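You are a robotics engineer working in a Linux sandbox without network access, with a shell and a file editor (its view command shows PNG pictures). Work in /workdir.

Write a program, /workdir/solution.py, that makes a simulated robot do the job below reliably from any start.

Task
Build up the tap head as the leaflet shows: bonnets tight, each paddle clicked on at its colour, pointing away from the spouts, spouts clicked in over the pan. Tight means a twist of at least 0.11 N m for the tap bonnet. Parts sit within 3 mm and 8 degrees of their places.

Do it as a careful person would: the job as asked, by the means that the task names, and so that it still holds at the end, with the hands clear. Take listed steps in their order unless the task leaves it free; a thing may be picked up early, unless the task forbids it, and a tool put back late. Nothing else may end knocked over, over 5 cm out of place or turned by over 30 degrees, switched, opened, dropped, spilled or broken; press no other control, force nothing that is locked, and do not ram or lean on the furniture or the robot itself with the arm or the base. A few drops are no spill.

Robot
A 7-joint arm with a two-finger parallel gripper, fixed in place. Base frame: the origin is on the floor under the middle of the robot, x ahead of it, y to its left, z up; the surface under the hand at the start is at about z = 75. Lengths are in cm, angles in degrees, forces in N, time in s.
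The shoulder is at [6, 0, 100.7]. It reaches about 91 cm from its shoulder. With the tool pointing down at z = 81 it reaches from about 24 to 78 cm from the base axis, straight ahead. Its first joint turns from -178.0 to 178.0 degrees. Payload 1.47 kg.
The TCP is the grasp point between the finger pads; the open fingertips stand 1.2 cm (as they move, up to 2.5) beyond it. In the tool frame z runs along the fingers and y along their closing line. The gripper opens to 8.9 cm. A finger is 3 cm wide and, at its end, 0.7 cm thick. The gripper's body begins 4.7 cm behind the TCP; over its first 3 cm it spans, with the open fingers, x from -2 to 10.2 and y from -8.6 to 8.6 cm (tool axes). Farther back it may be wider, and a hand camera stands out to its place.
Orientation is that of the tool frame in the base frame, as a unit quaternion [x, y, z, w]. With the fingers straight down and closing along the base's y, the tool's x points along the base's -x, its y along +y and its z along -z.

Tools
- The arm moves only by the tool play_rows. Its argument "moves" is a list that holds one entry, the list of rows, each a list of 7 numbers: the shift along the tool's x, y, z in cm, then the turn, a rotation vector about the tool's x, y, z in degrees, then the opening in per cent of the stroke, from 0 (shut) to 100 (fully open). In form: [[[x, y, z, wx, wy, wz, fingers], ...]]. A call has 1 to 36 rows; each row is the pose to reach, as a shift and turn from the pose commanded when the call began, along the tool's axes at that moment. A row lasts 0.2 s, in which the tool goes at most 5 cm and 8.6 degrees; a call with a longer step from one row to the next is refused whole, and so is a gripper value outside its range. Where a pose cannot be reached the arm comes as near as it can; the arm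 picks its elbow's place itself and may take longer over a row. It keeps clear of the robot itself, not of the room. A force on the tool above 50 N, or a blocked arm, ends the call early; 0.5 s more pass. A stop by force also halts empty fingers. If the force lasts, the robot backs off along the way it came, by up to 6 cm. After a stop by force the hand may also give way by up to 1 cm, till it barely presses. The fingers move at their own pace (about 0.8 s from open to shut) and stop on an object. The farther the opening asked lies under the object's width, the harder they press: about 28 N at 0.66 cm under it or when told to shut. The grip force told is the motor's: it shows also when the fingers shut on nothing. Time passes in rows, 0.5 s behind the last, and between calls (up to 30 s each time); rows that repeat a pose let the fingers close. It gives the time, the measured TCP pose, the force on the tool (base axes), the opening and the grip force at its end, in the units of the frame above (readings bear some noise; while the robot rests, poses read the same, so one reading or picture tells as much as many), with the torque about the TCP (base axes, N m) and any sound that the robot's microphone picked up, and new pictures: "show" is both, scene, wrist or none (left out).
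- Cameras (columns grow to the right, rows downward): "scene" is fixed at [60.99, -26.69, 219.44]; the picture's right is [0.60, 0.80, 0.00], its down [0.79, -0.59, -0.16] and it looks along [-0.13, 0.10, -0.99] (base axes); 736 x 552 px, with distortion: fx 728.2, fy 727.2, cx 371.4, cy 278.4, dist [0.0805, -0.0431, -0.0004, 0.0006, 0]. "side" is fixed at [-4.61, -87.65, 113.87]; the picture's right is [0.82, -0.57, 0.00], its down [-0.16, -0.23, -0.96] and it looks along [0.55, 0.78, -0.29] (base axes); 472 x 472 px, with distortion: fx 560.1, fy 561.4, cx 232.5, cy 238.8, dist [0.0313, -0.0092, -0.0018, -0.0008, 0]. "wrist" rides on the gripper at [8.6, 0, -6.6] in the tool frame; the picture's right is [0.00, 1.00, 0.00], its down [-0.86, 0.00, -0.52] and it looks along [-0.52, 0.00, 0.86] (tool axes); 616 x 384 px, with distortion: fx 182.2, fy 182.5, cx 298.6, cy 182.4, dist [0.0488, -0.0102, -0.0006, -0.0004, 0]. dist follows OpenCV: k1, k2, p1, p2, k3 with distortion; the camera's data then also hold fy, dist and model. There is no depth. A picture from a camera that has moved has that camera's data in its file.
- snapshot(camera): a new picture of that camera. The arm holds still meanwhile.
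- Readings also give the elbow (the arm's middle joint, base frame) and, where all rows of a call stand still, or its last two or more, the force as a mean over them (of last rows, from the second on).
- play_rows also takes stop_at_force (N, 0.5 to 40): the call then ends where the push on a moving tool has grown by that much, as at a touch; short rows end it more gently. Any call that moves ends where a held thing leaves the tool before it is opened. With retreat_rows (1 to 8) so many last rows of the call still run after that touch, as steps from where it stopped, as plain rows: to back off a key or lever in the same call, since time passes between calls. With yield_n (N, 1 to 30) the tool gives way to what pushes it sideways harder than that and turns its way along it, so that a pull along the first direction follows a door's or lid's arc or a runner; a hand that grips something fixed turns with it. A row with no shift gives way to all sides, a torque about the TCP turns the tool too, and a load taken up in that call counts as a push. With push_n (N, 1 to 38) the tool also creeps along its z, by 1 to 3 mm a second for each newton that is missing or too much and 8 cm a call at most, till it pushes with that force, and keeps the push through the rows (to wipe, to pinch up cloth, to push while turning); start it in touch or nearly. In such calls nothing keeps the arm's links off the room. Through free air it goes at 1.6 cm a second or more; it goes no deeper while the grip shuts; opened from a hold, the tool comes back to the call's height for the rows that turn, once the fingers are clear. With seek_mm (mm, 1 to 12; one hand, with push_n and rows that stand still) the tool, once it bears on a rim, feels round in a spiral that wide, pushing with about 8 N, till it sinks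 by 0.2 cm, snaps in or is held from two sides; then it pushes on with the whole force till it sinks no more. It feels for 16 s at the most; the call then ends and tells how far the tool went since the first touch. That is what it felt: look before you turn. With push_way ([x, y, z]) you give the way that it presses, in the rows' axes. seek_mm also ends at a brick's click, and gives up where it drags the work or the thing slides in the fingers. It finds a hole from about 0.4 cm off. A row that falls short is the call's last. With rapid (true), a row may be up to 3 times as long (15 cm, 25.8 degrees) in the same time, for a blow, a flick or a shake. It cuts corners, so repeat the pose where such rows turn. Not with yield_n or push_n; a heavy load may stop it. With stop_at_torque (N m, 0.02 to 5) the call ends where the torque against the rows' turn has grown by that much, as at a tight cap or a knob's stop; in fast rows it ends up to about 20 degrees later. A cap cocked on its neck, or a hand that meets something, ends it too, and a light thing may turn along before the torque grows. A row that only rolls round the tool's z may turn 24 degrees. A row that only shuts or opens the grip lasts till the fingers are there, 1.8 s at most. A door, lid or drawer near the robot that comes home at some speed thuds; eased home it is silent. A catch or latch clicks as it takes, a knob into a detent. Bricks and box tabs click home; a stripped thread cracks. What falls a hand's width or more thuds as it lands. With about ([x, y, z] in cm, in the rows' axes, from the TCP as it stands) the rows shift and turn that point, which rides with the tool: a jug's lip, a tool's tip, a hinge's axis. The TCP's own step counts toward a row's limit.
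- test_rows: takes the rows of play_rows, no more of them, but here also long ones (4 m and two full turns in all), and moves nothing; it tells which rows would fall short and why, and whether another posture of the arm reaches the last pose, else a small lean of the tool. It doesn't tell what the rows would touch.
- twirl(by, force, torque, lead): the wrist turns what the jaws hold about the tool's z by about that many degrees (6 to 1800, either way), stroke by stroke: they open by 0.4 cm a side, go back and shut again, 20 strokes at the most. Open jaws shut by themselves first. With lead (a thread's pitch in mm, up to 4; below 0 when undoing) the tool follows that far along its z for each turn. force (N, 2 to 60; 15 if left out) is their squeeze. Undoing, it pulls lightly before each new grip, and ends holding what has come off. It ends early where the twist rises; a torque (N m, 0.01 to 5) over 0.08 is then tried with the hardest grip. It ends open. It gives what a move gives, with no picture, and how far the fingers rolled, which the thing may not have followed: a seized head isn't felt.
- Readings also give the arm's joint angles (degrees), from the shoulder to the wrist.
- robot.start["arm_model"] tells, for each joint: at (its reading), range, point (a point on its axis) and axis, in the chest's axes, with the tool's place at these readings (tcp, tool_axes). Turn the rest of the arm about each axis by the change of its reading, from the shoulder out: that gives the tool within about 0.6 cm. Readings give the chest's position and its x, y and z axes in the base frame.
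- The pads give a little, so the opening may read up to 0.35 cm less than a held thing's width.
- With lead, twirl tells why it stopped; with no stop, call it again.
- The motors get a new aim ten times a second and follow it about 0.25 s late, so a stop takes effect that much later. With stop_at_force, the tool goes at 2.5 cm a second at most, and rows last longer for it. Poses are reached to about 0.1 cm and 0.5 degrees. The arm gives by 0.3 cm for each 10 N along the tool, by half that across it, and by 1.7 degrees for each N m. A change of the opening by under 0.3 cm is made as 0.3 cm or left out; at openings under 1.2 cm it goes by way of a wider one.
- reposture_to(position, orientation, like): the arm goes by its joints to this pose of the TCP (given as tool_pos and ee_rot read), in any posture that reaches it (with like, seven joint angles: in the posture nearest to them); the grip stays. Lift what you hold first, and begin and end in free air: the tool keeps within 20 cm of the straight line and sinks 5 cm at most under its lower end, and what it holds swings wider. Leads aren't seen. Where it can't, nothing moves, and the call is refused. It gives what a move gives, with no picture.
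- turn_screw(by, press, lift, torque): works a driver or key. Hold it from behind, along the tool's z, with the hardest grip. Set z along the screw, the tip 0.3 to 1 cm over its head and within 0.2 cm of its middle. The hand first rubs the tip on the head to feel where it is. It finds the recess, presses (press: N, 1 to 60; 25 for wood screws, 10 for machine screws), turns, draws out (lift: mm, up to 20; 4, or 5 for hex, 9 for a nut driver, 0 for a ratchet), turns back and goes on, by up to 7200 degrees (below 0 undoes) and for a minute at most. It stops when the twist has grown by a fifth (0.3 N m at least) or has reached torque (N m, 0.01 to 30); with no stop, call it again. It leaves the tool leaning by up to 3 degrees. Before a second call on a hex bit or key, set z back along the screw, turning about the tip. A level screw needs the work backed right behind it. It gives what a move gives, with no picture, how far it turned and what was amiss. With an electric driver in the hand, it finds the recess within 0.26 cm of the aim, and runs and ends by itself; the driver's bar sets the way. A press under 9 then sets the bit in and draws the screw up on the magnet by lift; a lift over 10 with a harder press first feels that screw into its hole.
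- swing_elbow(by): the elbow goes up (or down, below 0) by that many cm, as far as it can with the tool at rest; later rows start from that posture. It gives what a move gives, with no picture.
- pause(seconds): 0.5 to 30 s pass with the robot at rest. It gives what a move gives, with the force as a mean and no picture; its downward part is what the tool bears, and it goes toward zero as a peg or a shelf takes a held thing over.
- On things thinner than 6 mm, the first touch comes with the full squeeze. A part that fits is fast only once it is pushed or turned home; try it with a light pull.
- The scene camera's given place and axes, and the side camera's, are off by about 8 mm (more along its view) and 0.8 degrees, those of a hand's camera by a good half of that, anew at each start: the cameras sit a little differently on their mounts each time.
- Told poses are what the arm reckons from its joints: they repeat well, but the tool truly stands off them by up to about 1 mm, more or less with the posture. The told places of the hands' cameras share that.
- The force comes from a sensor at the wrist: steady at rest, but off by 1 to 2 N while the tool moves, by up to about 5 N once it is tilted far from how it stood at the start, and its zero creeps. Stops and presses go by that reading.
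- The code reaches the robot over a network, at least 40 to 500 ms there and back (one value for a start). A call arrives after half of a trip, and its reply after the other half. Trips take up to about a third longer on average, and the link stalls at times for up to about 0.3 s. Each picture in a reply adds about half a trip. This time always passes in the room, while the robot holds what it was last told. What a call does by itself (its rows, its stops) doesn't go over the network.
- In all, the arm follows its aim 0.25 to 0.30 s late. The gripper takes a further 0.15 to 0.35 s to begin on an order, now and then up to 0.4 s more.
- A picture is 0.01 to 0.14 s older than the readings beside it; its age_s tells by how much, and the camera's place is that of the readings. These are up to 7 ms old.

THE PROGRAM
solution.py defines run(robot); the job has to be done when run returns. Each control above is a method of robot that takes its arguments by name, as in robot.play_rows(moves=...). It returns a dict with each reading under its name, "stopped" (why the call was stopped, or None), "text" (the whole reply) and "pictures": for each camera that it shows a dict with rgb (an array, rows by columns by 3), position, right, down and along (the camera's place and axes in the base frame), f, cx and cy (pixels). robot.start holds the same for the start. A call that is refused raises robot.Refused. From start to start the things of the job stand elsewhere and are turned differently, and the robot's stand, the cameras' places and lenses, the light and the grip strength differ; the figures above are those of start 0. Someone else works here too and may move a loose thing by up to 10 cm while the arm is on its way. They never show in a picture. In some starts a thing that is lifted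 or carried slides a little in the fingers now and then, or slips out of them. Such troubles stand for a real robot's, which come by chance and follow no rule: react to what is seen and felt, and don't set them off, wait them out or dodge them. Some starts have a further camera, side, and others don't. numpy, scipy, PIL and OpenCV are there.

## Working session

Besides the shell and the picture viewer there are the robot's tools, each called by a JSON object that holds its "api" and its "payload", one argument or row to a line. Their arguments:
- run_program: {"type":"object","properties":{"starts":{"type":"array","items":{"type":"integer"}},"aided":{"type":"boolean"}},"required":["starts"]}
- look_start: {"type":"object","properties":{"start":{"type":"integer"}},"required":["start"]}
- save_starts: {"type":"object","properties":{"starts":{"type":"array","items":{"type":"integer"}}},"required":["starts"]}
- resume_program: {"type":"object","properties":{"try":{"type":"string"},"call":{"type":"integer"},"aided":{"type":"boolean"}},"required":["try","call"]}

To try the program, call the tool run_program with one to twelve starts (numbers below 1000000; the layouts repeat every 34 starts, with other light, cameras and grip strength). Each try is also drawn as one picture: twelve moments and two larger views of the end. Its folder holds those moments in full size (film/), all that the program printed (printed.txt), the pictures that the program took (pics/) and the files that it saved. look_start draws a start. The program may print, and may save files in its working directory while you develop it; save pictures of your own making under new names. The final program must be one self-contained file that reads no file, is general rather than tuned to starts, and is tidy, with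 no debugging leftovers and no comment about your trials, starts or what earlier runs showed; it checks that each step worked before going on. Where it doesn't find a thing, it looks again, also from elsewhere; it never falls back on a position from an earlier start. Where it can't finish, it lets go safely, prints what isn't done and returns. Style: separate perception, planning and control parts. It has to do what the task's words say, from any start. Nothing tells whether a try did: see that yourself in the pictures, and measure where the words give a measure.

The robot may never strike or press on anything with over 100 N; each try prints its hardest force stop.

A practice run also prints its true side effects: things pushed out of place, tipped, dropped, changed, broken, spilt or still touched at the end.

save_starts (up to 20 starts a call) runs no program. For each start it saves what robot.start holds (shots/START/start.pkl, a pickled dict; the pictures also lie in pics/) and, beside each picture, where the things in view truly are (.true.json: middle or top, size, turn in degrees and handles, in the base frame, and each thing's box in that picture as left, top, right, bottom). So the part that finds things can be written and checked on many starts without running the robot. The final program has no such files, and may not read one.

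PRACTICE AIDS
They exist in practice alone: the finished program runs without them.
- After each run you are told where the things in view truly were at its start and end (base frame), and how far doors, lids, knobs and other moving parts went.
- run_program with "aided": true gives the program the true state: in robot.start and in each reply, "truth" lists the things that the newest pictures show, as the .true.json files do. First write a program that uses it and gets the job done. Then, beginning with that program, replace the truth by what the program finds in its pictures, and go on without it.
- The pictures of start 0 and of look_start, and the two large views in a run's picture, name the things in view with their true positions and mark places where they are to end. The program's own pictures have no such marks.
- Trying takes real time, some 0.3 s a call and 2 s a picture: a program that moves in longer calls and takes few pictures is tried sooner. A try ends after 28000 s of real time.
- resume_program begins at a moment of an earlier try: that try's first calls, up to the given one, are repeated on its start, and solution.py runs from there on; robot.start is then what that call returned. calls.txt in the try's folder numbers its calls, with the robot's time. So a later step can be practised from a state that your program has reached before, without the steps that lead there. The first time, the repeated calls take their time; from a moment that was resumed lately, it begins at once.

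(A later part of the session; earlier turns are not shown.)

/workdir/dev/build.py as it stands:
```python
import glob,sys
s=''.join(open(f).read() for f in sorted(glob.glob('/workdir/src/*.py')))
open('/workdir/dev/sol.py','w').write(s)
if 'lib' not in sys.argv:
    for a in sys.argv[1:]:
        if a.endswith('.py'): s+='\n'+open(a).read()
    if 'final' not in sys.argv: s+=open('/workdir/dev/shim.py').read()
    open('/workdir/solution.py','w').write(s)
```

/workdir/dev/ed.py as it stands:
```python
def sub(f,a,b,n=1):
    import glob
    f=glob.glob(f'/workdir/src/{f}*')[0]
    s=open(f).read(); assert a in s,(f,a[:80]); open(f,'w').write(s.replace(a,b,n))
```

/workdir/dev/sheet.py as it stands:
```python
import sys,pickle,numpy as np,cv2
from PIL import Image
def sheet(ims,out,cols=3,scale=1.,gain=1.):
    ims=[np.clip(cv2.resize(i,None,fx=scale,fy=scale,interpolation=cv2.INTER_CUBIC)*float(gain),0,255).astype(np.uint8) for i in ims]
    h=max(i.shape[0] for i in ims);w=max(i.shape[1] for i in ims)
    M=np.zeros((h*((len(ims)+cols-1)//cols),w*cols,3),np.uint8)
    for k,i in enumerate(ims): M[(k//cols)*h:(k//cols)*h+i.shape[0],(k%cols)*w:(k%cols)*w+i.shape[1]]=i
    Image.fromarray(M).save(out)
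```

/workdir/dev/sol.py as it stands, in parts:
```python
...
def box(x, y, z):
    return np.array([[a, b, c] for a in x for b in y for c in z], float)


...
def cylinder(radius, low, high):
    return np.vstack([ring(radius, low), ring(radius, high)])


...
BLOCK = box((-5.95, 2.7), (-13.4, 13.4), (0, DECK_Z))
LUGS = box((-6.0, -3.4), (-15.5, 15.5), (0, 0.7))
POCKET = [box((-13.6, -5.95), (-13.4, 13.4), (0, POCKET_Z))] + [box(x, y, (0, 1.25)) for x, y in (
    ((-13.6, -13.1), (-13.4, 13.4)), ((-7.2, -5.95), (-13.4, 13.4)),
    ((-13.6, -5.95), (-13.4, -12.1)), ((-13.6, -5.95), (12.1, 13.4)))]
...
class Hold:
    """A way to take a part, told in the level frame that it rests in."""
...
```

```bash
cd /workdir && cat dev/ed.py && cat dev/dry.py && cat dev/shim.py && cat dev/rl.py
```

```text
def sub(f,a,b,n=1):
    import glob
    f=glob.glob(f'/workdir/src/{f}*')[0]
    s=open(f).read(); assert a in s,(f,a[:80]); open(f,'w').write(s.replace(a,b,n))
"""dry run of the planning over recorded stocks"""
from rl import *
import os,sys,time
KINDS={k.name:k for k in (PAN,GRILLE,PLUNGER,SPRING,BONNET,PADDLE,SPOUT,RACK,PEG_PLATE,TAP_HEAD)}
def load_stock(f):
    hp,hR,hc,things,nf,unk,T=pickle.load(open(f,'rb')); head=Head(Pose(hp,hR),hc)
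    things=[Thing(KINDS.get(n) or Kind(n,sol,[]),Pose(p,R),c,s) for n,p,R,c,s,sol in things]
    T=[Thing(KINDS[n],Pose(p,R),support=.8) for n,p,R in T]
    loose=[t for t in things[nf:] if t.kind is not SPRING]+[t for t in T if t.kind is SPRING]
    return Stock(head,things[:nf],loose,unk.astype(np.float32))
_settled=Thing.settled
def settled(t,floor):
    if t.kind is SPRING and abs(t.pose.R[2,2])>.75: return replace(t,pose=Pose.flat(*t.middle[:2],floor))
    return _settled(t,floor)
Thing.settled=settled
def fake(st,s):
    kin=Kinematics(s); head=st.head; mount=told_tool(s).inverse()@told_camera(s['pictures']['wrist']); out=[]
    home=kin.from_polar([45,heading(head.pose.p-kin.shoulder),100,0,0,180])
    class A:
        kinematics=kin; rig=Rig(mount); opening=FULL_OPENING; grip=FULL_OPENING; aim=home; reading={'grip_force':0,'joint angles':[0]*7,'stopped':'twist'}; sounds=[]; gripping=True
        pose=property(lambda s:s.aim); wrist=property(lambda s:180-kin.polar(s.aim)[5])
        def follow(s,p,speed=0): s.aim=p[-1]; s.opening=s.grip
        def move(s,g,speed=0): s.aim=g
        def feel(s,g,*a): s.aim=g; return False
        def set_grip(s,o): s.grip=o; s.opening=max(o,0)
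        def look(s): pass
        def load(s): return 0
        def spiral_in(s,g,r): s.aim=g
        def press(s,*a,**k): pass
        def roll(s,*a,**k): return 200
        def twirl(s,*a,**k): return 880
    job=Job.__new__(Job); arm=job.arm=A(); h=job.hands=Handler(arm,st); job.head=head; job.stock=st; job.again=False; job.clicked=[]
    h.confirm=lambda *a:None; sol.print=lambda *a:None; sol.support_of=lambda *a:1; sol.fitted_part=lambda p,v:replace(p,support=1)
    job.click=lambda p,f: job.clicked.append(p); job.look_round=lambda:None
    h.insert=lambda seat,*a,**k: arm.move(seat); h.short_of=lambda s:0
    take=h.take
    def take2(t,g,v):
        arm.set_grip=lambda o:(setattr(arm,'grip',o),setattr(arm,'opening',g.width)); take(t,g,v); del arm.set_grip
    h.take=take2
    h.search_springs=lambda area,hx,hy:(h.look_down(area.at(face(hx,hy,1.5)),13),[t for t in st.loose if t.kind is SPRING and (np.abs(area.local(t.middle)[:2])<[hx+1,hy+1]).all()])[1]
    aside_=h.move_aside
    def aside(t,*a):
        if not (t.kind is SPRING and t.bottom>75.3): out.append(f'(stage {t.name}{head.pose.local(t.middle)[:2].round().astype(int).tolist()}{t.rest or ""})')
        job.last=t; return aside_(t,*a)
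    h.move_aside=aside
    insp=h.inspect
    def insp2(t): job.last=t; return insp(t)
    h.inspect=insp2
    job.comb_for_springs=lambda:[]
    return job,out,home
def dry(f,verbose=False):
    st=load_stock(f); run=os.path.basename(f)[6:-6]; job,out,home=fake(st,load(run)[0][2]); job.last=None
    for what,step in job.steps():
        for k in range(3):
            try: step(); break
            except Trouble as e:
                t=job.last; out.append(f'FAIL {what[8:22]} {t and st.head.pose.local(t.middle)[:2].round().tolist()} r{job.arm.kinematics.polar(t.pose)[0] if t else 0:.0f}: {e}')
                if verbose: import traceback; traceback.print_exc(); return job
                job.hands.part=job.hands.grasp=None; job.arm.aim=home; job.arm.__dict__.pop('set_grip',0)
                if 'in sight' in str(e): break
    return f"{run} L{int(run.split('t')[-1])%34} {' | '.join(dict.fromkeys(out))}" if out else ''
if __name__=='__main__':
    from multiprocessing import Pool
    cv2.setNumThreads(1)
    fs={int(f.split('start')[1].split('_')[0])%34:f for f in sorted(glob.glob('/tmp/stock_*_0.pkl'))}; print(sorted(set(range(34))-set(fs)),'missing')
    with Pool(2) as p:
        for r in p.imap(dry,[f'/tmp/stock_{a}_0.pkl' for a in sys.argv[1:]] or [fs[k] for k in sorted(fs)]):
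            if r: print(r[:420],flush=True)


# ---- development recorder (not part of the final program) ----
import pickle as _pickle, time as _time, traceback as _tb, sys as _sys
class _Recorder:
    def __init__(self, robot):
        self._r = robot; self.start = robot.start; self.Refused = robot.Refused
        self.log = [("start", {}, self._pack(robot.start), "")]
    def _pack(self, r):
        r = dict(r)
        r["pictures"] = {c: {**p, "rgb": cv2.imencode(".png", np.asarray(p["rgb"]))[1]} for c, p in (r.get("pictures") or {}).items()}
        return r
    def __getattr__(self, name):
        def call(**kw):
            r = getattr(self._r, name)(**kw)
            where = ">".join(f.name for f in _tb.extract_stack()[:-1] if f.filename.endswith("solution.py"))
            self.log.append((name, kw, self._pack(r), where))
            return r
        return call
_run = run
def run(robot):
    rec = _Recorder(robot); t = _time.time()
    import builtins, io
    lines = []; real = builtins.print
    def quiet(*a, **k):
        s = io.StringIO(); real(*a, file=s, **k); lines.append(f"[{len(rec.log)-1}] " + s.getvalue())
    builtins.print = quiet
    try:
        _run(rec)
    except SystemExit:
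        pass
    finally:
        builtins.print = real
        _pickle.dump(rec.log, open("log.pkl", "wb")); open("out.txt", "w").write("".join(lines))
        print("real", round(_time.time() - t), "cpu", round(_time.process_time()), "|", lines[-1][:200] if lines else "")
"""helpers to load run logs"""
import sys,pickle,glob; sys.path.insert(0,'/workdir/dev')
import numpy as np,cv2
import sol
from sol import *
from sheet import sheet
def path(run):
    return sorted(glob.glob(f'/workdir/runs/*{run}'))[-1]
def load(run):
    return pickle.load(open(path(run)+'/log.pkl','rb'))
def pic(r,c='wrist'):
    p=dict(r['pictures'][c]); p['rgb']=cv2.imdecode(p['rgb'],1); return p
def views(log,rig=None):
    s=log[0][2]
    rig=rig or Rig(told_tool(s).inverse()@told_camera(s['pictures']['wrist']))
    out=[];op=s['opening']
    for i,(n,kw,r,w) in enumerate(log):
        op=r.get('opening',op)
        if 'wrist' in r['pictures']:
            v=View(pic(r),op,rig); v.i=i; v.where=w; v.truth=r.get('truth'); out.append(v)
    return out,rig
SH=np.array([6,0,100.7])
def setup(run):
    log=load(run); vs,rig=views(log)
    f=path(run)+'/calib.pkl'
    import os
    if os.path.exists(f):
        rig.error,rig.wood,rig.white,rig.mount,hp,hc=[Pose(*x) if isinstance(x,list) else x for x in pickle.load(open(f,'rb'))]; head=Head(hp,hc)
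    else:
        cal=[v for v in vs if 'calibrate' in v.where][-8:]
        ms=[]
        for v in cal:
            ms.append(told_tool(log[v.i-1][2]).inverse()@v.told)
        rig.mount=Pose(np.mean([m.p for m in ms],0),Rotation.from_matrix([m.R for m in ms]).mean().as_matrix())
        head=find_head(cal[0],SH); m=calibrate(cal,head,rig); learn_colours(cal,head,rig)
        pickle.dump([[x.p,x.R] if isinstance(x,Pose) else x for x in (rig.error,rig.wood,rig.white,rig.mount,head.pose,head.colours)],open(f,'wb'))
    for v in vs: v.forget()
    return log,vs,rig,head
def truths(vs):
    T={}
    for v in vs:
        for t in v.truth or []: T[(t['name'],tuple(t['centre']))]=t
    return list(T.values())
SURV=['014_start1','014_start10']+[f'015_start{k}' for k in (36,39,45,48,50,55,58,59,62,66,34)]
def true_thing(t):
    n=t['name']; c=np.array(t['centre']); z=t['foot_top_z'][0]; y=t['yaw']; d=lambda a: about_z(a)[:,0]
    if t['tilt']>45:
        k={'tap spring':SPRING}.get(n)
        if k is None: return None
        return Thing(k,k.laid(1,Pose.flat(c[0],c[1],c[2]-.7,y+180)))
    if 'pan' in n: return Thing(PAN,Pose.flat(c[0],c[1],z,y+90))
    if 'grille' in n: return Thing(GRILLE,Pose.flat(c[0],c[1],z,y+90))
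    if 'plunger' in n: return Thing(PLUNGER,Pose.flat(c[0],c[1],z))
    if 'spring' in n: return Thing(SPRING,Pose.flat(c[0],c[1],z))
    if 'bonnet' in n: return Thing(BONNET,Pose.flat(c[0],c[1],z))
    if 'paddle' in n: c=c-1.85*d(y+90); return Thing(PADDLE,Pose.flat(c[0],c[1],z,y+90),n.split()[0])
    if 'spout' in n:
        c=c-2.85*d(y-90); R=about_z(y+90)@turn([0,-3,0]); return Thing(SPOUT,Pose(np.r_[c[:2],z]+0.1*d(y+90),R))
def overlay(v,things,half=40,scale=4,gain=1.3,centre=None):
    c=v.project(np.vstack(things[0].solids).mean(0) if centre is None else centre).round().astype(int)
    M=np.array([[scale,0,-(c[0]-half)*scale+(scale-1)/2],[0,scale,-(c[1]-half)*scale+(scale-1)/2]],float)
    im=np.clip(cv2.warpAffine(v.rgb,M,(2*half*scale,2*half*scale),flags=cv2.INTER_CUBIC)*gain,0,255).astype(np.uint8)
    for t,col in zip(things,[(0,255,0),(255,0,255),(0,255,255)]*9):
        P=np.vstack([outline(v,[t.pose.at(s) for s in g])[0] for g in t.kind.looks])
        for p in v.project(P)@M[:,:2].T+M[:,2]: cv2.circle(im,tuple(np.round(p).astype(int).tolist()),0 if scale<4 else 1,col,-1)
    return im
def near_views(vs,p,dmax=38,steep=.6):
    out=[v for v in vs if np.linalg.norm(v.camera.p-p)<dmax and unit(v.camera.p-p)[2]>steep and (v.sample(v.map('open'),p+ring(1.2,0.5,6))>.99).all()]
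    return sorted(out,key=lambda v:np.linalg.norm(v.camera.p-p))
def stock_of(run):
    log,vs,rig,head=setup(run); sv=[v for v in vs if 'survey' in v.where or 'calibrate' in v.where][:18]
    st=Stock(head,[Thing(TAP_HEAD,head.pose)]); st.update(sv); return st,Kinematics(log[0][2]),[t for t in map(true_thing,truths(sv)) if t],rig
```

```bash
cd /workdir && cat > /tmp/e.py <<'E'
from ed import sub
sub('05','LUGS = box((-6.0, -3.4), (-15.5, 15.5), (0, 0.7))','''LUGS = box((-6.05, -3.75), (-15.7, 15.7), (0, 0.3))
LUG_SCREWS = [cylinder(0.45, 0, 0.55) + [-4.9, y, 0] for y in (-14.6, 14.6)]''')
sub('05','[BLOCK, LUGS] + POCKET','[BLOCK, LUGS] + LUG_SCREWS + POCKET')
sub('55','''    tip_to: float = None ''','''    gaps: tuple = (1.6, 0.7)                     # how much wider than the part the jaws are on the way down
    tip_to: float = None ''')
sub('55','for gap in (1.6, 0.7)]','for gap in hold.gaps]')
sub('55','PAN: [[Hold(5.6, 1.3, (1.0, 1.4), (90, 270), (0, 10, -10))]],','''PAN: [[Hold(5.6, 1.3, (1.0, 1.4), (90, 270), (0, 10, -10)),
           Hold(5.6, 1.3, (1.65, 1.65), (90, 270), (0,), gaps=(0.6,))]],''')
E
dev/py /tmp/e.py && python dev/build.py && ls /tmp/stock_*_0.pkl | wc -l && timeout 500 dev/py dev/dry.py
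```

```text
55
[9, 17, 18, 20, 22, 23, 26, 27, 29, 30, 31, 33] missing
022_start141 L5 (stage blue paddle[15, -20])
018_start112 L10 (stage spring[-3, 31]1)
018_start113 L11 (stage spring[-15, 11]1) | (stage spring[-22, 16]1)
017_start87 L19 (stage spring[-9, 31]1)
017_start92 L24 (stage spring[-15, -8]1) | (stage spring[-20, 4]1) | (stage yellow paddle[-14, -32])
017_start96 L28 (stage spring[-7, 15]1) | (stage spring[-20, 14]1)
```

{"api": "run_program", "payload": {
  "starts": [145,153,154,156,158,159,162,163,165,166,167,169],
  "aided": true
}}

```text
start 145: the program ran to its end; ended at 1419 s after 445 calls; force stops 0; side effects: none; picture: runs/023_start145/film.png
truly, at the start (base frame, cm): drip pan middle [30.9, 19.9, 76.0], turned -96.0 degrees; drip grille middle [30.2, -14.1, 76.6], turned -86.0 degrees; tap plunger middle [38.8, 15.4, 77.3], turned -26.0 degrees; tap spring middle [37.6, 7.9, 75.7], turned 64.0 degrees; tap plunger middle [57.7, 16.5, 77.3], turned 123.0 degrees; tap spring middle [34.3, 0.5, 75.7], turned 151.0 degrees; tap plunger middle [51.6, 35.8, 77.3], turned -4.0 degrees; tap spring middle [38.5, 11.6, 75.7], turned -68.0 degrees; tap bonnet middle [39.7, 29.7, 75.9], turned 126.0 degrees; red tap paddle middle [33.3, -41.3, 76.0], turned 40.0 degrees; spout middle [41.1, -22.4, 79.3], turned -3.0 degrees; tap bonnet middle [50.5, 30.1, 75.9], turned -136.0 degrees; yellow tap paddle middle [46.6, -34.0, 76.0], turned 66.0 degrees; spout middle [47.1, -22.7, 79.3], turned -3.0 degrees; tap bonnet middle [70.5, 26.0, 75.9], turned -77.0 degrees; blue tap paddle middle [56.6, -34.1, 76.0], turned 149.0 degrees
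truly, at the end (base frame, cm): drip pan middle [45.3, 1.1, 76.6], turned -90.0 degrees; drip grille middle [45.4, 1.1, 77.6], turned -90.0 degrees; tap plunger middle [55.5, 9.5, 81.9], turned -45.0 degrees; tap spring middle [55.4, 9.6, 81.5], turned 95.0 degrees; tap plunger middle [55.5, 1.0, 81.9], turned 36.0 degrees; tap spring middle [55.6, -7.5, 81.6], turned 133.0 degrees; tap plunger middle [55.6, -7.5, 81.9], turned -58.0 degrees; tap spring middle [55.6, 1.0, 81.5], turned -89.0 degrees; tap bonnet middle [55.5, 9.5, 81.9], turned 102.0 degrees; red tap paddle middle [57.3, 9.5, 83.8], turned -92.0 degrees; spout middle [48.7, 0.9, 81.6], turned -88.0 degrees; tap bonnet middle [55.5, 1.0, 81.9], turned -177.0 degrees; yellow tap paddle middle [57.3, 1.0, 83.8], turned -91.0 degrees; spout middle [48.7, -7.5, 81.6], turned -90.0 degrees; tap bonnet middle [55.5, -7.5, 81.9], turned -80.0 degrees; blue tap paddle middle [57.4, -7.4, 83.8], turned -89.0 degrees
real 863 cpu 47 | [445] The tap head is built up.

start 153: the program ran to its end; ended at 1315 s after 426 calls; force stops 0; side effects: none; picture: runs/023_start153/film.png
truly, at the start (base frame, cm): drip pan middle [22.7, 34.7, 76.0], turned -52.0 degrees; drip grille middle [40.8, 16.1, 76.6], turned -43.0 degrees; tap plunger middle [26.2, 68.2, 77.3], turned 153.0 degrees; tap spring middle [30.8, 38.7, 75.7], turned 65.0 degrees; tap plunger middle [26.8, 41.6, 77.3], turned -13.0 degrees; tap spring middle [37.6, 55.8, 75.7], turned 93.0 degrees; tap plunger middle [35.5, 74.1, 77.3], turned 61.0 degrees; tap spring middle [45.1, 58.8, 75.7], turned 151.0 degrees; tap bonnet middle [13.1, 61.0, 75.9], turned 85.0 degrees; red tap paddle middle [60.7, 5.2, 76.0],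 turned 176.0 degrees; spout middle [60.9, 19.9, 79.3], turned 65.0 degrees; tap bonnet middle [28.0, 63.4, 75.9], turned -149.0 degrees; yellow tap paddle middle [71.7, 22.2, 76.0], turned 105.0 degrees; spout middle [63.4, 25.3, 79.3], turned 65.0 degrees; tap bonnet middle [34.5, 66.4, 75.9], turned 6.0 degrees; blue tap paddle middle [79.2, 34.2, 76.0], turned -100.0 degrees
truly, at the end (base frame, cm): drip pan middle [41.9, 36.2, 76.6], turned -45.0 degrees; drip grille middle [41.9, 36.2, 77.6], turned -45.0 degrees; tap plunger middle [49.2, 43.5, 81.9], turned 104.0 degrees; tap spring middle [49.2, 43.5, 81.5], turned 61.0 degrees; tap plunger middle [55.2, 37.5, 81.9], turned -44.0 degrees; tap spring middle [55.3, 37.5, 81.6], turned -7.0 degrees; tap plunger middle [43.1, 49.5, 81.9], turned 25.0 degrees; tap spring middle [43.2, 49.5, 81.5], turned 100.0 degrees; tap bonnet middle [43.1, 49.5, 81.9], turned 51.0 degrees; red tap paddle middle [44.4, 50.8, 83.8], turned -44.0 degrees; spout middle [44.4, 38.6, 81.6], turned -44.0 degrees; tap bonnet middle [49.1, 43.5, 81.9], turned -172.0 degrees; yellow tap paddle middle [50.5, 44.8, 83.8], turned -45.0 degrees; spout middle [50.2, 32.7, 81.6], turned -47.0 degrees; tap bonnet middle [55.2, 37.5, 81.9], turned -21.0 degrees; blue tap paddle middle [56.5, 38.7, 83.8], turned -47.0 degrees
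real 810 cpu 49 | [426] The tap head is built up.

start 154: the program ran to its end; ended at 1233 s after 415 calls; force stops 0; side effects: none; picture: runs/023_start154/film.png
truly, at the start (base frame, cm): drip pan middle [35.2, 23.7, 76.0], turned -91.0 degrees; drip grille middle [31.5, -16.0, 76.6], turned -84.0 degrees; tap plunger middle [64.1, 23.5, 77.3], turned -149.0 degrees; tap spring middle [29.2, 1.0, 75.7], turned 118.0 degrees; tap plunger middle [53.8, 45.1, 77.3], turned 90.0 degrees; tap spring middle [70.5, 38.8, 75.7], turned -54.0 degrees; tap plunger middle [60.3, 17.6, 77.3], turned -60.0 degrees; tap spring middle [68.0, 29.7, 75.7], turned 75.0 degrees; tap bonnet middle [34.4, 42.5, 75.9], turned 32.0 degrees; red tap paddle middle [49.5, -33.3, 76.0], turned -140.0 degrees; spout middle [44.5, -20.8, 79.3], turned -1.0 degrees; tap bonnet middle [60.2, 44.1, 75.9], turned -30.0 degrees; yellow tap paddle middle [41.1, -40.9, 76.0], turned -10.0 degrees; spout middle [50.5, -20.9, 79.3], turned -1.0 degrees; tap bonnet middle [45.9, 29.2, 75.9], turned -157.0 degrees; blue tap paddle middle [58.8, -30.3, 76.0], turned 39.0 degrees
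truly, at the end (base frame, cm): drip pan middle [45.3, 1.1, 76.6], turned -90.0 degrees; drip grille middle [45.3, 1.1, 77.6], turned -90.0 degrees; tap plunger middle [55.5, 9.5, 81.9], turned -168.0 degrees; tap spring middle [55.5, 1.1, 81.6], turned 120.0 degrees; tap plunger middle [55.5, -7.4, 81.9], turned 16.0 degrees; tap spring middle [55.5, -7.4, 81.5], turned -103.0 degrees; tap plunger middle [55.6, 1.0, 81.9], turned -71.0 degrees; tap spring middle [55.5, 9.5, 81.6], turned 59.0 degrees; tap bonnet middle [55.5, 9.5, 81.9], turned -17.0 degrees; red tap paddle middle [57.3, 9.5, 83.8], turned -91.0 degrees; spout middle [48.7, 1.0, 81.6], turned -91.0 degrees; tap bonnet middle [55.5, 1.0, 81.9], turned -148.0 degrees; yellow tap paddle middle [57.3, 1.0, 83.8], turned -92.0 degrees; spout middle [48.7, -7.5, 81.6], turned -89.0 degrees; tap bonnet middle [55.5, -7.5, 81.9], turned 153.0 degrees; blue tap paddle middle [57.3, -7.5, 83.8], turned -91.0 degrees
real 793 cpu 42 | [415] The tap head is built up.

start 156: the program ran to its end; ended at 1205 s after 411 calls; force stops 0; side effects: none; picture: runs/023_start156/film.png
truly, at the start (base frame, cm): drip pan middle [2.5, 46.9, 76.0], turned -44.0 degrees; drip grille middle [30.7, 22.5, 76.6], turned -43.0 degrees; tap plunger middle [-1.2, 58.6, 77.3], turned 59.0 degrees; tap spring middle [42.8, 51.8, 75.7], turned 9.0 degrees; tap plunger middle [16.7, 69.3, 77.3], turned 118.0 degrees; tap spring middle [-5.6, 70.8, 75.7], turned 59.0 degrees; tap plunger middle [25.3, 65.4, 77.3], turned -146.0 degrees; tap spring middle [27.7, 41.3, 76.3], turned 49.0 degrees; tap bonnet middle [-9.5, 64.6, 75.9], turned -175.0 degrees; red tap paddle middle [49.6, 12.5, 76.0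], turned -42.0 degrees; spout middle [38.8, 25.2, 79.3], turned 15.0 degrees; tap bonnet middle [11.4, 70.3, 75.9], turned -34.0 degrees; yellow tap paddle middle [66.0, 22.2, 76.0], turned 40.0 degrees; spout middle [44.6, 26.7, 79.3], turned 15.0 degrees; tap bonnet middle [21.6, 77.4, 75.9], turned -87.0 degrees; blue tap paddle middle [56.2, 39.4, 76.0], turned 86.0 degrees
truly, at the end (base frame, cm): drip pan middle [27.8, 43.3, 76.6], turned -45.0 degrees; drip grille middle [27.7, 43.3, 77.6], turned -45.0 degrees; tap plunger middle [29.0, 56.6, 81.9], turned 42.0 degrees; tap plunger middle [41.0, 44.6, 81.9], turned 84.0 degrees; tap spring middle [41.0, 44.6, 81.5], turned -35.0 degrees; tap plunger middle [35.0, 50.6, 81.9], turned -157.0 degrees; tap spring middle [29.1, 56.6, 81.6], turned 67.0 degrees; tap bonnet middle [29.0, 56.6, 81.9], turned 151.0 degrees; red tap paddle middle [30.3, 57.9, 83.8], turned -45.0 degrees; spout middle [24.2, 51.7, 81.6], turned -43.0 degrees; tap bonnet middle [35.0, 50.6, 81.9], turned -57.0 degrees; yellow tap paddle middle [36.3, 51.8, 83.8], turned -46.0 degrees; spout middle [36.2, 39.7, 81.6], turned -45.0 degrees; tap bonnet middle [41.0, 44.5, 81.9], turned -79.0 degrees; blue tap paddle middle [42.3, 45.9, 83.8], turned -44.0 degrees; spout middle [30.2, 45.7, 81.6], turned -43.0 degrees
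real 788 cpu 43 | [411] The tap head is built up.

start 158: the program ran to its end; ended at 1511 s after 543 calls; force stops 0; side effects: none; picture: runs/023_start158/film.png
truly, at the start (base frame, cm): drip pan middle [31.4, 14.6, 76.0], turned 107.0 degrees; drip grille middle [33.3, -16.2, 76.6], turned 88.0 degrees; tap plunger middle [52.7, 34.7, 77.3], turned -17.0 degrees; tap spring middle [39.5, 34.4, 75.7], turned 142.0 degrees; tap plunger middle [61.9, 35.9, 77.3], turned 44.0 degrees; tap spring middle [52.0, 29.3, 75.7], turned -6.0 degrees; tap plunger middle [60.6, 30.7, 77.3], turned 97.0 degrees; tap spring middle [39.4, -2.7, 75.7], turned 7.0 degrees; tap bonnet middle [43.7, 29.2, 75.9], turned -133.0 degrees; red tap paddle middle [43.0, -31.7, 76.0], turned -116.0 degrees; spout middle [43.3, -19.8, 79.3], turned -14.0 degrees; tap bonnet middle [41.0, 39.1, 75.9], turned 0.0 degrees; yellow tap paddle middle [42.3, -38.9, 76.0], turned -177.0 degrees; spout middle [49.2, -21.3, 79.3], turned -14.0 degrees; tap bonnet middle [69.9, 29.1, 75.9], turned 53.0 degrees; blue tap paddle middle [57.8, -32.5, 76.0], turned -16.0 degrees
truly, at the end (base frame, cm): drip pan middle [45.3, 1.0, 76.6], turned 90.0 degrees; drip grille middle [45.2, 0.9, 77.6], turned 90.0 degrees; tap plunger middle [55.5, -7.4, 81.9], turned -49.0 degrees; tap spring middle [55.5, 9.4, 81.5], turned 92.0 degrees; tap plunger middle [55.5, 1.0, 81.9], turned 19.0 degrees; tap spring middle [55.4, -7.5, 81.6], turned -60.0 degrees; tap plunger middle [55.5, 9.5, 81.9], turned 69.0 degrees; tap spring middle [55.4, 0.9, 81.5], turned 1.0 degrees; tap bonnet middle [55.5, 1.0, 81.9], turned -174.0 degrees; red tap paddle middle [57.3, 9.5, 83.8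], turned -91.0 degrees; spout middle [48.7, 0.9, 81.6], turned -88.0 degrees; tap bonnet middle [55.5, 9.5, 81.9], turned -28.0 degrees; yellow tap paddle middle [57.4, 1.0, 83.8], turned -90.0 degrees; spout middle [47.1, -16.3, 77.3], turned 68.0 degrees; tap bonnet middle [55.5, -7.5, 81.9], turned -33.0 degrees; blue tap paddle middle [57.4, -7.5, 83.8], turned -91.0 degrees
real 925 cpu 64 | [543] Not done: fitting the spout of the blue valve; clicking the spout of the blue valve in.

start 159: the program ran to its end; ended at 1236 s after 432 calls; force stops 0; side effects: none; picture: runs/023_start159/film.png
truly, at the start (base frame, cm): drip pan middle [31.4, 14.7, 76.0], turned -93.0 degrees; drip grille middle [33.4, -16.8, 76.6], turned -109.0 degrees; tap plunger middle [34.2, -0.1, 77.3], turned -58.0 degrees; tap spring middle [65.3, 12.7, 75.7], turned -27.0 degrees; tap plunger middle [67.3, 29.3, 77.3], turned 86.0 degrees; tap spring middle [63.6, 5.1, 75.7], turned -105.0 degrees; tap plunger middle [38.7, 10.7, 77.3], turned 55.0 degrees; tap spring middle [54.4, 26.3, 75.7], turned -39.0 degrees; tap bonnet middle [38.6, 25.1, 75.9], turned -102.0 degrees; red tap paddle middle [45.9, -41.6, 76.0], turned 172.0 degrees; spout middle [45.4, -29.2, 79.3], turned 19.0 degrees; tap bonnet middle [54.9, 38.3, 75.9], turned 134.0 degrees; yellow tap paddle middle [54.5, -43.0, 76.0], turned -177.0 degrees; spout middle [51.0, -27.2, 79.3], turned 19.0 degrees; tap bonnet middle [59.8, 27.0, 75.9], turned 7.0 degrees; blue tap paddle middle [68.7, -37.8, 76.0], turned 91.0 degrees
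truly, at the end (base frame, cm): drip pan middle [45.2, -4.0, 76.6], turned 90.0 degrees; drip grille middle [45.2, -4.0, 77.6], turned -90.0 degrees; tap plunger middle [55.6, -12.5, 81.9], turned -81.0 degrees; tap spring middle [55.6, -12.4, 81.5], turned 155.0 degrees; tap plunger middle [55.5, 4.5, 81.9], turned -26.0 degrees; tap spring middle [55.5, -4.0, 81.5], turned -168.0 degrees; tap plunger middle [55.5, -4.0, 81.9], turned 29.0 degrees; tap spring middle [55.6, 4.6, 81.5], turned -70.0 degrees; tap bonnet middle [55.5, 4.5, 81.9], turned -129.0 degrees; red tap paddle middle [57.3, 4.6, 83.8], turned -87.0 degrees; spout middle [48.7, -4.0, 81.6], turned -90.0 degrees; tap bonnet middle [55.5, -4.0, 81.9], turned 122.0 degrees; yellow tap paddle middle [57.4, -4.0, 83.8], turned -90.0 degrees; spout middle [48.7, -12.5, 81.6], turned -90.0 degrees; tap bonnet middle [55.5, -12.5, 81.9], turned -30.0 degrees; blue tap paddle middle [57.4, -12.4, 83.8], turned -88.0 degrees
real 824 cpu 53 | [432] The tap head is built up.

start 162: the program ran to its end; ended at 1178 s after 401 calls; force stops 0; side effects: none; picture: runs/023_start162/film.png
truly, at the start (base frame, cm): drip pan middle [41.2, 16.8, 76.0], turned -88.0 degrees; drip grille middle [40.1, -9.6, 76.6], turned -95.0 degrees; tap plunger middle [69.4, 19.9, 77.3], turned 172.0 degrees; tap spring middle [73.4, -0.3, 75.7], turned -112.0 degrees; tap plunger middle [51.0, 34.2, 77.3], turned -134.0 degrees; tap spring middle [68.3, 34.9, 75.7], turned -159.0 degrees; tap plunger middle [40.9, 35.3, 77.3], turned -96.0 degrees; tap spring middle [65.4, 18.0, 75.7], turned 116.0 degrees; tap bonnet middle [55.8, 35.5, 75.9], turned 146.0 degrees; red tap paddle middle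 [52.1, -32.0, 76.0], turned -172.0 degrees; spout middle [53.7, -20.8, 79.3], turned -9.0 degrees; tap bonnet middle [62.8, 37.1, 75.9], turned -136.0 degrees; yellow tap paddle middle [64.9, -34.2, 76.0], turned -168.0 degrees; spout middle [59.6, -21.7, 79.3], turned -9.0 degrees; tap bonnet middle [73.8, 10.9, 75.9], turned 53.0 degrees; blue tap paddle middle [71.0, -30.5, 76.0], turned 18.0 degrees
truly, at the end (base frame, cm): drip pan middle [55.3, 1.0, 76.6], turned -89.0 degrees; drip grille middle [55.2, 0.9, 77.6], turned -89.0 degrees; tap plunger middle [65.4, 9.5, 81.9], turned 169.0 degrees; tap spring middle [65.4, 9.6, 81.5], turned -38.0 degrees; tap plunger middle [65.4, -7.5, 81.9], turned -172.0 degrees; tap spring middle [65.4, -7.5, 81.6], turned 162.0 degrees; tap plunger middle [65.5, 1.0, 81.9], turned -147.0 degrees; tap spring middle [65.4, 1.1, 81.5], turned 29.0 degrees; tap bonnet middle [65.5, 1.0, 81.9], turned 121.0 degrees; red tap paddle middle [67.3, 9.5, 83.8], turned -91.0 degrees; spout middle [58.7, 1.0, 81.6], turned -89.0 degrees; tap bonnet middle [65.5, -7.5, 81.9], turned -169.0 degrees; yellow tap paddle middle [67.3, 1.0, 83.8], turned -90.0 degrees; spout middle [58.7, -7.5, 81.6], turned -90.0 degrees; tap bonnet middle [65.5, 9.5, 81.9], turned 13.0 degrees; blue tap paddle middle [67.4, -7.5, 83.8], turned -89.0 degrees
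real 794 cpu 41 | [401] The tap head is built up.

start 163: the program ran to its end; ended at 1353 s after 476 calls; force stops 0; side effects: none; picture: runs/023_start163/film.png
truly, at the start (base frame, cm): drip pan middle [32.2, 19.5, 76.0], turned -90.0 degrees; drip grille middle [32.4, -11.7, 76.6], turned -73.0 degrees; tap plunger middle [40.4, 18.9, 77.3], turned 47.0 degrees; tap spring middle [26.8, 31.8, 75.7], turned 92.0 degrees; tap plunger middle [29.6, 38.9, 77.3], turned 40.0 degrees; tap spring middle [45.4, 10.0, 76.3], turned 108.0 degrees; tap plunger middle [42.7, 23.0, 77.3], turned 76.0 degrees; tap spring middle [67.6, 35.1, 75.7], turned -35.0 degrees; tap bonnet middle [42.1, 39.5, 75.9], turned -164.0 degrees; red tap paddle middle [43.9, -27.3, 76.0], turned 53.0 degrees; spout middle [42.8, -19.1, 79.3], turned 4.0 degrees; tap bonnet middle [54.9, 38.9, 75.9], turned -159.0 degrees; yellow tap paddle middle [54.2, -36.3, 76.0], turned -175.0 degrees; spout middle [48.8, -18.7, 79.3], turned 4.0 degrees; tap bonnet middle [69.1, 42.8, 75.9], turned 30.0 degrees; blue tap paddle middle [62.9, -32.5, 76.0], turned -110.0 degrees
truly, at the end (base frame, cm): drip pan middle [45.4, 6.0, 76.6], turned -90.0 degrees; drip grille middle [45.3, 6.0, 77.6], turned -90.0 degrees; tap plunger middle [55.6, -2.5, 81.9], turned 82.0 degrees; tap spring middle [55.5, -2.4, 81.5], turned 39.0 degrees; tap plunger middle [55.4, 14.6, 81.9], turned 74.0 degrees; tap spring middle [55.4, 14.6, 81.6], turned 55.0 degrees; tap plunger middle [55.5, 6.0, 81.9], turned 45.0 degrees; tap bonnet middle [55.5, 14.5, 81.9], turned -164.0 degrees; red tap paddle middle [57.3, 14.5, 83.8], turned -92.0 degrees; spout middle [48.7, 14.3, 81.6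], turned -85.0 degrees; tap bonnet middle [55.5, 6.0, 81.9], turned 172.0 degrees; yellow tap paddle middle [57.3, 6.0, 83.8], turned -89.0 degrees; spout middle [48.7, -2.5, 81.6], turned -90.0 degrees; tap bonnet middle [55.5, -2.5, 81.9], turned 3.0 degrees; blue tap paddle middle [57.4, -2.5, 83.8], turned -90.0 degrees; spout middle [48.7, 6.1, 81.6], turned -91.0 degrees
real 892 cpu 61 | [476] The tap head is built up.

start 165: the program ran to its end; ended at 1183 s after 395 calls; force stops 0; side effects: none; picture: runs/023_start165/film.png
truly, at the start (base frame, cm): drip pan middle [32.2, 19.5, 76.0], turned -90.0 degrees; drip grille middle [35.6, -7.4, 76.6], turned 113.0 degrees; tap plunger middle [61.7, 17.4, 77.3], turned 145.0 degrees; tap spring middle [37.8, 29.9, 75.7], turned 27.0 degrees; tap plunger middle [38.8, 12.9, 77.3], turned 141.0 degrees; tap spring middle [33.5, 38.8, 75.7], turned -171.0 degrees; tap plunger middle [60.4, 37.1, 77.3], turned 54.0 degrees; tap spring middle [30.8, 47.2, 75.7], turned 35.0 degrees; tap bonnet middle [47.7, 36.5, 75.9], turned -158.0 degrees; red tap paddle middle [32.3, -24.2, 76.0], turned -139.0 degrees; spout middle [51.9, -19.3, 79.3], turned 6.0 degrees; tap bonnet middle [41.4, 39.4, 75.9], turned -105.0 degrees; yellow tap paddle middle [54.2, -30.7, 76.0], turned 61.0 degrees; spout middle [57.9, -18.6, 79.3], turned 6.0 degrees; tap bonnet middle [61.6, 26.1, 75.9], turned -166.0 degrees; blue tap paddle middle [38.8, -35.8, 76.0], turned -47.0 degrees
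truly, at the end (base frame, cm): drip pan middle [45.3, 6.1, 76.6], turned -90.0 degrees; drip grille middle [45.3, 6.1, 77.6], turned 90.0 degrees; tap plunger middle [55.5, -2.5, 81.9], turned 69.0 degrees; tap spring middle [55.5, -2.5, 81.5], turned 10.0 degrees; tap plunger middle [55.5, 6.1, 81.9], turned 135.0 degrees; tap spring middle [55.5, 6.0, 81.5], turned 147.0 degrees; tap plunger middle [55.5, 14.5, 81.9], turned 26.0 degrees; tap spring middle [55.5, 14.4, 81.5], turned -11.0 degrees; tap bonnet middle [55.5, 14.5, 81.9], turned -176.0 degrees; red tap paddle middle [57.3, 14.6, 83.8], turned -89.0 degrees; spout middle [48.6, 14.5, 81.6], turned -90.0 degrees; tap bonnet middle [55.5, 6.0, 81.9], turned -152.0 degrees; yellow tap paddle middle [57.3, 6.1, 83.8], turned -89.0 degrees; spout middle [48.7, -2.6, 81.6], turned -89.0 degrees; tap bonnet middle [55.5, -2.5, 81.9], turned 31.0 degrees; blue tap paddle middle [57.4, -2.5, 83.8], turned -90.0 degrees
real 772 cpu 41 | [395] The tap head is built up.

start 166: the program did not end by itself; ended at 49 s after 38 calls; force stops 0; side effects: none; picture: runs/023_start166/film.png
truly, at the start (base frame, cm): drip pan middle [41.3, 18.7, 76.0], turned -99.0 degrees; drip grille middle [41.8, -28.8, 76.6], turned 93.0 degrees; tap plunger middle [74.8, 4.1, 77.3], turned -138.0 degrees; tap spring middle [74.1, 9.5, 75.7], turned 20.0 degrees; tap plunger middle [48.6, 12.8, 77.3], turned -166.0 degrees; tap spring middle [49.2, -3.0, 75.7], turned 97.0 degrees; tap plunger middle [68.0, 32.6, 77.3], turned 47.0 degrees; tap spring middle [38.3, 40.3, 75.7], turned -143.0 degrees; tap bonnet middle [43.3, 37.9, 75.9], turned 147.0 degrees; red tap paddle middle [50.3, -31.2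, 76.0], turned -34.0 degrees; spout middle [55.3, -17.8, 79.3], turned 13.0 degrees; tap bonnet middle [50.1, 46.6, 75.9], turned 169.0 degrees; yellow tap paddle middle [59.2, -26.1, 76.0], turned -99.0 degrees; spout middle [61.2, -16.5, 79.3], turned 13.0 degrees; tap bonnet middle [64.3, 38.7, 75.9], turned 21.0 degrees; blue tap paddle middle [72.1, -32.4, 76.0], turned 45.0 degrees
truly, at the end (base frame, cm): drip pan middle [41.3, 18.7, 76.0], turned -99.0 degrees; drip grille middle [41.8, -28.8, 76.6], turned 93.0 degrees; tap plunger middle [74.8, 4.1, 77.3], turned -138.0 degrees; tap spring middle [74.1, 9.5, 75.7], turned 20.0 degrees; tap plunger middle [48.6, 12.8, 77.3], turned -166.0 degrees; tap spring middle [49.2, -3.0, 75.7], turned 97.0 degrees; tap plunger middle [68.0, 32.6, 77.3], turned 47.0 degrees; tap spring middle [38.3, 40.3, 75.7], turned -143.0 degrees; tap bonnet middle [43.3, 37.9, 75.9], turned 147.0 degrees; red tap paddle middle [50.3, -31.2, 76.0], turned -34.0 degrees; spout middle [55.3, -17.8, 79.3], turned 13.0 degrees; tap bonnet middle [50.1, 46.6, 75.9], turned 169.0 degrees; yellow tap paddle middle [59.2, -26.1, 76.0], turned -99.0 degrees; spout middle [61.2, -16.5, 79.3], turned 13.0 degrees; tap bonnet middle [64.3, 38.7, 75.9], turned 21.0 degrees; blue tap paddle middle [72.1, -32.4, 76.0], turned 45.0 degrees

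start 167: the program did not end by itself; ended at 72 s after 49 calls; force stops 0; side effects: none; picture: runs/023_start167/film.png
truly, at the start (base frame, cm): drip pan middle [27.2, 24.5, 76.0], turned -90.0 degrees; drip grille middle [25.5, -2.3, 76.6], turned -97.0 degrees; tap plunger middle [39.6, 44.0, 77.3], turned 88.0 degrees; tap spring middle [21.1, 28.4, 75.7], turned 108.0 degrees; tap plunger middle [58.1, 29.6, 77.3], turned 175.0 degrees; tap spring middle [55.4, 19.7, 75.7], turned 51.0 degrees; tap plunger middle [36.9, 27.8, 77.3], turned 56.0 degrees; tap spring middle [33.3, 22.2, 75.7], turned -118.0 degrees; tap bonnet middle [33.1, 43.8, 75.9], turned 178.0 degrees; red tap paddle middle [32.5, -32.5, 76.0], turned -40.0 degrees; spout middle [35.4, -13.1, 79.3], turned 7.0 degrees; tap bonnet middle [40.9, 51.2, 75.9], turned -179.0 degrees; yellow tap paddle middle [34.7, -22.7, 76.0], turned 110.0 degrees; spout middle [41.3, -12.4, 79.3], turned 7.0 degrees; tap bonnet middle [65.4, 33.3, 75.9], turned -119.0 degrees; blue tap paddle middle [49.9, -27.5, 76.0], turned -72.0 degrees
truly, at the end (base frame, cm): drip pan middle [27.2, 24.5, 76.0], turned -90.0 degrees; drip grille middle [25.5, -2.3, 76.6], turned -97.0 degrees; tap plunger middle [39.6, 44.0, 77.3], turned 88.0 degrees; tap spring middle [21.1, 28.4, 75.7], turned 108.0 degrees; tap plunger middle [58.1, 29.6, 77.3], turned 175.0 degrees; tap spring middle [55.4, 19.7, 75.7], turned 51.0 degrees; tap plunger middle [36.9, 27.8, 77.3], turned 56.0 degrees; tap spring middle [33.3, 22.2, 75.7], turned -118.0 degrees; tap bonnet middle [33.1, 43.8, 75.9], turned 178.0 degrees; red tap paddle middle [32.5, -32.5, 76.0], turned -40.0 degrees; spout middle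 [35.4, -13.1, 79.3], turned 7.0 degrees; tap bonnet middle [40.9, 51.2, 75.9], turned -179.0 degrees; yellow tap paddle middle [34.7, -22.7, 76.0], turned 110.0 degrees; spout middle [41.3, -12.4, 79.3], turned 7.0 degrees; tap bonnet middle [65.4, 33.3, 75.9], turned -119.0 degrees; blue tap paddle middle [49.9, -27.5, 76.0], turned -72.0 degrees

start 169: the program ran to its end; ended at 1353 s after 431 calls; force stops 0; side effects: none; picture: runs/023_start169/film.png
truly, at the start (base frame, cm): drip pan middle [33.2, 9.4, 76.0], turned -88.0 degrees; drip grille middle [33.3, -16.7, 76.6], turned -70.0 degrees; tap plunger middle [61.4, 18.6, 77.3], turned -8.0 degrees; tap spring middle [57.0, 24.8, 75.7], turned 159.0 degrees; tap plunger middle [52.9, 28.3, 77.3], turned 41.0 degrees; tap spring middle [57.4, 11.8, 75.7], turned 90.0 degrees; tap plunger middle [41.9, 34.2, 77.3], turned -171.0 degrees; tap spring middle [62.5, 23.6, 75.7], turned -63.0 degrees; tap bonnet middle [40.3, 26.0, 75.9], turned 89.0 degrees; red tap paddle middle [35.3, -34.2, 76.0], turned 79.0 degrees; spout middle [45.0, -28.7, 79.3], turned 5.0 degrees; tap bonnet middle [46.7, 26.7, 75.9], turned -105.0 degrees; yellow tap paddle middle [51.8, -46.1, 76.0], turned 147.0 degrees; spout middle [50.9, -28.1, 79.3], turned 5.0 degrees; tap bonnet middle [49.8, 36.2, 75.9], turned 96.0 degrees; blue tap paddle middle [65.4, -31.6, 76.0], turned 87.0 degrees
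truly, at the end (base frame, cm): drip pan middle [45.3, -4.0, 76.6], turned 90.0 degrees; drip grille middle [45.1, -4.1, 77.6], turned -90.0 degrees; tap plunger middle [55.5, 4.5, 81.9], turned -24.0 degrees; tap spring middle [55.5, 4.6, 81.5], turned 132.0 degrees; tap plunger middle [55.6, -12.4, 81.9], turned 3.0 degrees; tap plunger middle [55.4, -3.9, 81.9], turned 142.0 degrees; tap spring middle [55.5, -3.9, 81.6], turned -99.0 degrees; tap bonnet middle [55.5, -4.0, 81.9], turned 43.0 degrees; red tap paddle middle [57.3, 4.5, 83.8], turned -89.0 degrees; spout middle [48.7, -4.3, 81.6], turned -84.0 degrees; tap bonnet middle [55.5, 4.5, 81.9], turned -154.0 degrees; yellow tap paddle middle [57.4, -4.0, 83.8], turned -90.0 degrees; spout middle [48.7, -12.5, 81.6], turned -89.0 degrees; tap bonnet middle [55.5, -12.5, 81.9], turned 11.0 degrees; blue tap paddle middle [57.4, -12.4, 83.8], turned -89.0 degrees; spout middle [48.7, 4.5, 81.6], turned -89.0 degrees
real 862 cpu 51 | [431] The tap head is built up.
```

```bash
cd /workdir; for s in 166 167; do ls runs/023_start$s; tail -c 600 runs/023_start$s/printed.txt; tail -3 runs/023_start$s/calls.txt | cut -c1-200; done; grep -h "While" runs/023_start*/out.txt -H | cut -c14-170; df -h /workdir /tmp | tail -2; du -sh runs; free -m
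```

```text
calls.txt
film
film.png
pics
printed.txt
solution.py
36 46.8 s snapshot
37 48.8 s play_rows
38 48.9 s snapshot
calls.txt
film
film.png
pics
printed.txt
solution.py
47 69.1 s snapshot
48 71.3 s play_rows
49 71.6 s snapshot
t145/out.txt:[83] While fitting the grille: the grille does not show at its place
t153/out.txt:[283] While fitting the yellow paddle: the arm was stopped: stopped in row 22: the held thing left the tool; the commanded pose is now the measu
t158/out.txt:[397] While fitting the spout of the blue valve: the arm was stopped: stopped in row 2: the held thing left the tool; the commanded pose is now 
t158/out.txt:[422] While fitting the spout of the blue valve: no spout is in sight
t158/out.txt:[446] While fitting the spout of the blue valve: no spout is in sight
t158/out.txt:[470] While fitting the spout of the blue valve: no spout is in sight
t158/out.txt:[494] While fitting the spout of the blue valve: no spout is in sight
t158/out.txt:[518] While fitting the spout of the blue valve: no spout is in sight
t158/out.txt:[542] While fitting the spout of the blue valve: no spout is in sight
t159/out.txt:[51] While fitting the pan: the pan was not gripped well
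t163/out.txt:[47] While clearing the pocket: the spring was not gripped well
t163/out.txt:[194] While fitting the spring of the yellow valve: no free way for the arm
t169/out.txt:[50] While fitting the pan: the fingers met something beside the pan
/dev/vda        252G  5.9G   76G   8% /
/dev/vda        252G  5.9G   76G   8% /
4.3G	runs
               total        used        free      shared  buff/cache   available
Mem:            3984         370        3196          13         652        3614
Swap:              0           0           0
```

```bash
cd /workdir && grep -h "fitted spout" runs/023_start{145,153,154,156,158,159,162,163,165,169}/out.txt | awk '{printf "%s/%s ", $4,$NF} NR%3==0{print ""}'; echo; grep -A13 "fitting the spout of the yel" runs/023_start169/out.txt | cut -c1-150; echo; sed -n '/fitting the grille/,/fitting the plunger/p' runs/023_start145/out.txt | cut -c1-150
```

```text
0.37/0.3 0.36/2.0 0.35/0.1 
0.43/-0.4 0.42/1.1 0.44/-1.5 
0.37/3.9 0.38/1.8 0.38/4.2 
0.38/0.2 0.38/1.1 0.38/-0.3 
0.35/-1.1 0.32/2.1 0.16/22.0 
0.15/19.4 0.15/18.7 0.16/37.6 
0.16/35.9 0.16/35.8 0.4/1.5 
0.37/-0.3 0.38/0.2 0.4/-0.6 
0.38/-0.2 0.38/-4.4 0.4/4.8 
0.39/-0.9 0.43/0.0 0.35/2.8 
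0.35/1.3 0.37/2.4 0.36/0.2 
0.37/5.4 0.4/1.2 
[385] fitting the spout of the yellow valve
[387]   seen spout 0.45 [-0.13  0.02] [ 44.41 -25.6   75.11]
[389]   seen spout 0.45 [0.01 0.01] [ 44.42 -25.58  75.11]
[392]   took spout 0 0.99 28.2 [ 46. -34.  82.   2.   2. 314.]
[396]   load -0.05
[400]   down True 0.87
[401]   seek [ 0.12  0.24 -0.34] None
[402]   pressed ['heard: snap'] [-0.1   0.17  6.9 ] [-2.8, -3.3, 17.8]
[403]   eased [-0.12  0.17  6.9 ] [-0.7, -1.6, 0.5]
[407]   fitted spout 0.37 [0. 0. 0.] 5.4
[407] clicking the spout of the yellow valve in
[407] fitting the spout of the blue valve
[409]   seen spout 0.44 [-0.16 -0.05] [ 50.35 -25.13  75.11]
[411]   seen spout 0.47 [0.02 0.01] [ 50.37 -25.11  75.11]

[64] fitting the grille
[66]    ends 0.52 0.71
[66]   seen grille 0.52 [-0.05 -0.09] [ 30.14 -14.12  74.98]
[69]    ends 0.53 0.71
[69]   seen grille 0.53 [0.01 0.01] [ 30.14 -14.1   74.98]
[71]   took grille 0 0.61 27.1 [ 28. -30.  79.   0.  -0. 214.]
[76]   down True 0.41
[77]   seek [ 0.35 -0.27  0.03] None
[83]   fitted grille 0.83 [ 0.27 -0.14  0.  ] 0.4
[83] While fitting the grille: the grille does not show at its place
[109]   fitted grille 0.84 [ 0.27 -0.14  0.  ] 0.4
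[111]    ends 0.38 0.34
[111]   seen grille 0.34 [-0.03  0.44] [45.5   1.33 75.98]
[113]    ends 0.37 0.35
[113]   seen grille 0.35 [-0.28 -0.01] [45.22  1.32 75.98]
[115]   took grille 0 0.61 26.7 [ 39.   2.  80.   0.  -0. 178.]
[120]   down True 0.2
[121]   seek [-0.48  0.17  0.01] None
[127]   fitted grille 0.85 [ 0.23 -0.05  0.  ] 0.0
[127] fitting the plunger of the red valve
```

```bash
cd /workdir && for s in 159 169; do sed -n '/fitting the pan$/,/fitting the grille/p' runs/023_start$s/out.txt | cut -c1-130; done; sed -n '1,/fitting the pan$/p' runs/023_start163/out.txt | cut -c1-130; sed -n '/fitting the spring of the yel/,/fitting the spring of the [br]/p' runs/023_start163/out.txt | cut -c1-130
```

```text
[45] fitting the pan
[47]    ends 0.62 0.68
[47]   seen pan 0.62 [0.06 0.17] [31.42 14.68 75.01]
[49]    ends 0.63 0.73
[49]   seen pan 0.63 [-0.01  0.01] [31.42 14.69 75.01]
[51]   took pan 0 4.28 0.0 [ 29.  30.  78.   0.  -0. 238.]
[51] While fitting the pan: the pan was not gripped well
[77]   fitted pan 0.38 [-0.28 -0.55  0.  ] 0.4
[79]    ends 0.62 0.72
[79]   seen pan 0.62 [-0.07  0.02] [28.91 23.16 75.01]
[82]    ends 0.59 0.75
[82]   seen pan 0.59 [ 0.01 -0.01] [28.93 23.15 75.01]
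[84]   took pan 0 5.6 24.1 [ 33.  45.  78.   0.  -0. 221.]
[91]   down True 0.65
[92]   seek [0.08 0.19 0.14] stopped in row 4: it sank and bears again, or is held from two sides; 
[97]   fitted pan 0.82 [-0.09  0.    0.  ] 0.4
[97] fitting the grille
[45] fitting the pan
[47]    ends 0.65 0.68
[47]   seen pan 0.65 [-0.01  0.14] [33.15  9.45 75.01]
[49]    ends 0.57 0.58
[49]   seen pan 0.57 [ 0.01 -0.04] [33.16  9.41 75.01]
[50] While fitting the pan: the fingers met something beside the pan
[74]   fitted pan 0.4 [-0.18  0.5   0.  ] 0.0
[76]    ends 0.59 0.65
[76]   seen pan 0.59 [-0.07  0.13] [31.85 17.85 75.01]
[79]    ends 0.58 0.65
[79]   seen pan 0.58 [-0.    0.02] [31.85 17.87 75.01]
[81]   took pan 0 5.6 28.0 [ 31.  35.  78.   0.  -0. 238.]
[89]   down True 0.66
[90]   seek [-0.1  -0.08 -0.05] None
[95]   fitted pan 0.84 [-0.18 -0.14  0.  ] 0.0
[95] fitting the grille
[39] clearing the pocket
[43]   seen spring 0.8 [ 0.07 -0.13] [45.42  9.93 75.6 ]
[45]   seen spring 0.25 [0. 0.] [45.42  9.93 75.6 ]
[47]   took spring 0 1.01 0.0 [ 41.  14.  79.   0.  -0. 176.]
[47] While clearing the pocket: the spring was not gripped well
[73]   seen spring 0.83 [0.02 0.01] [44.33 16.79 75.6 ]
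[75]   seen spring 0.23 [0. 0.] [44.33 16.79 75.6 ]
[77]   took spring 0 1.37 17.0 [ 42.  24.  79.   0.  -0. 176.]
[90] fitting the pan
[192] fitting the spring of the yellow valve
[194]   seen spring 0.91 [ 0.01 -0.02] [67.66 35.04 75.  ]
[194] While fitting the spring of the yellow valve: no free way for the arm
[220]   seen spring 0.93 [-0.05 -0.05] [67.6  34.99 75.  ]
[222]   seen spring 0.5 [0. 0.] [67.6  34.99 75.  ]
[224]   took spring 0 1.48 15.4 [ 71.  30.  78.   0.  -0. 180.]
[229]   down True 2.71
[230]   seek [ 0.52 -0.07  1.85] stopped in row 4: it sank and bears again, or is held from two sides; 
[231]   down True 1.8
[232]   seek [ 0.37  0.05 -0.13] stopped in row 4: it sank and bears again, or is held from two sides; 
[236] fitting the spring of the blue valve
```

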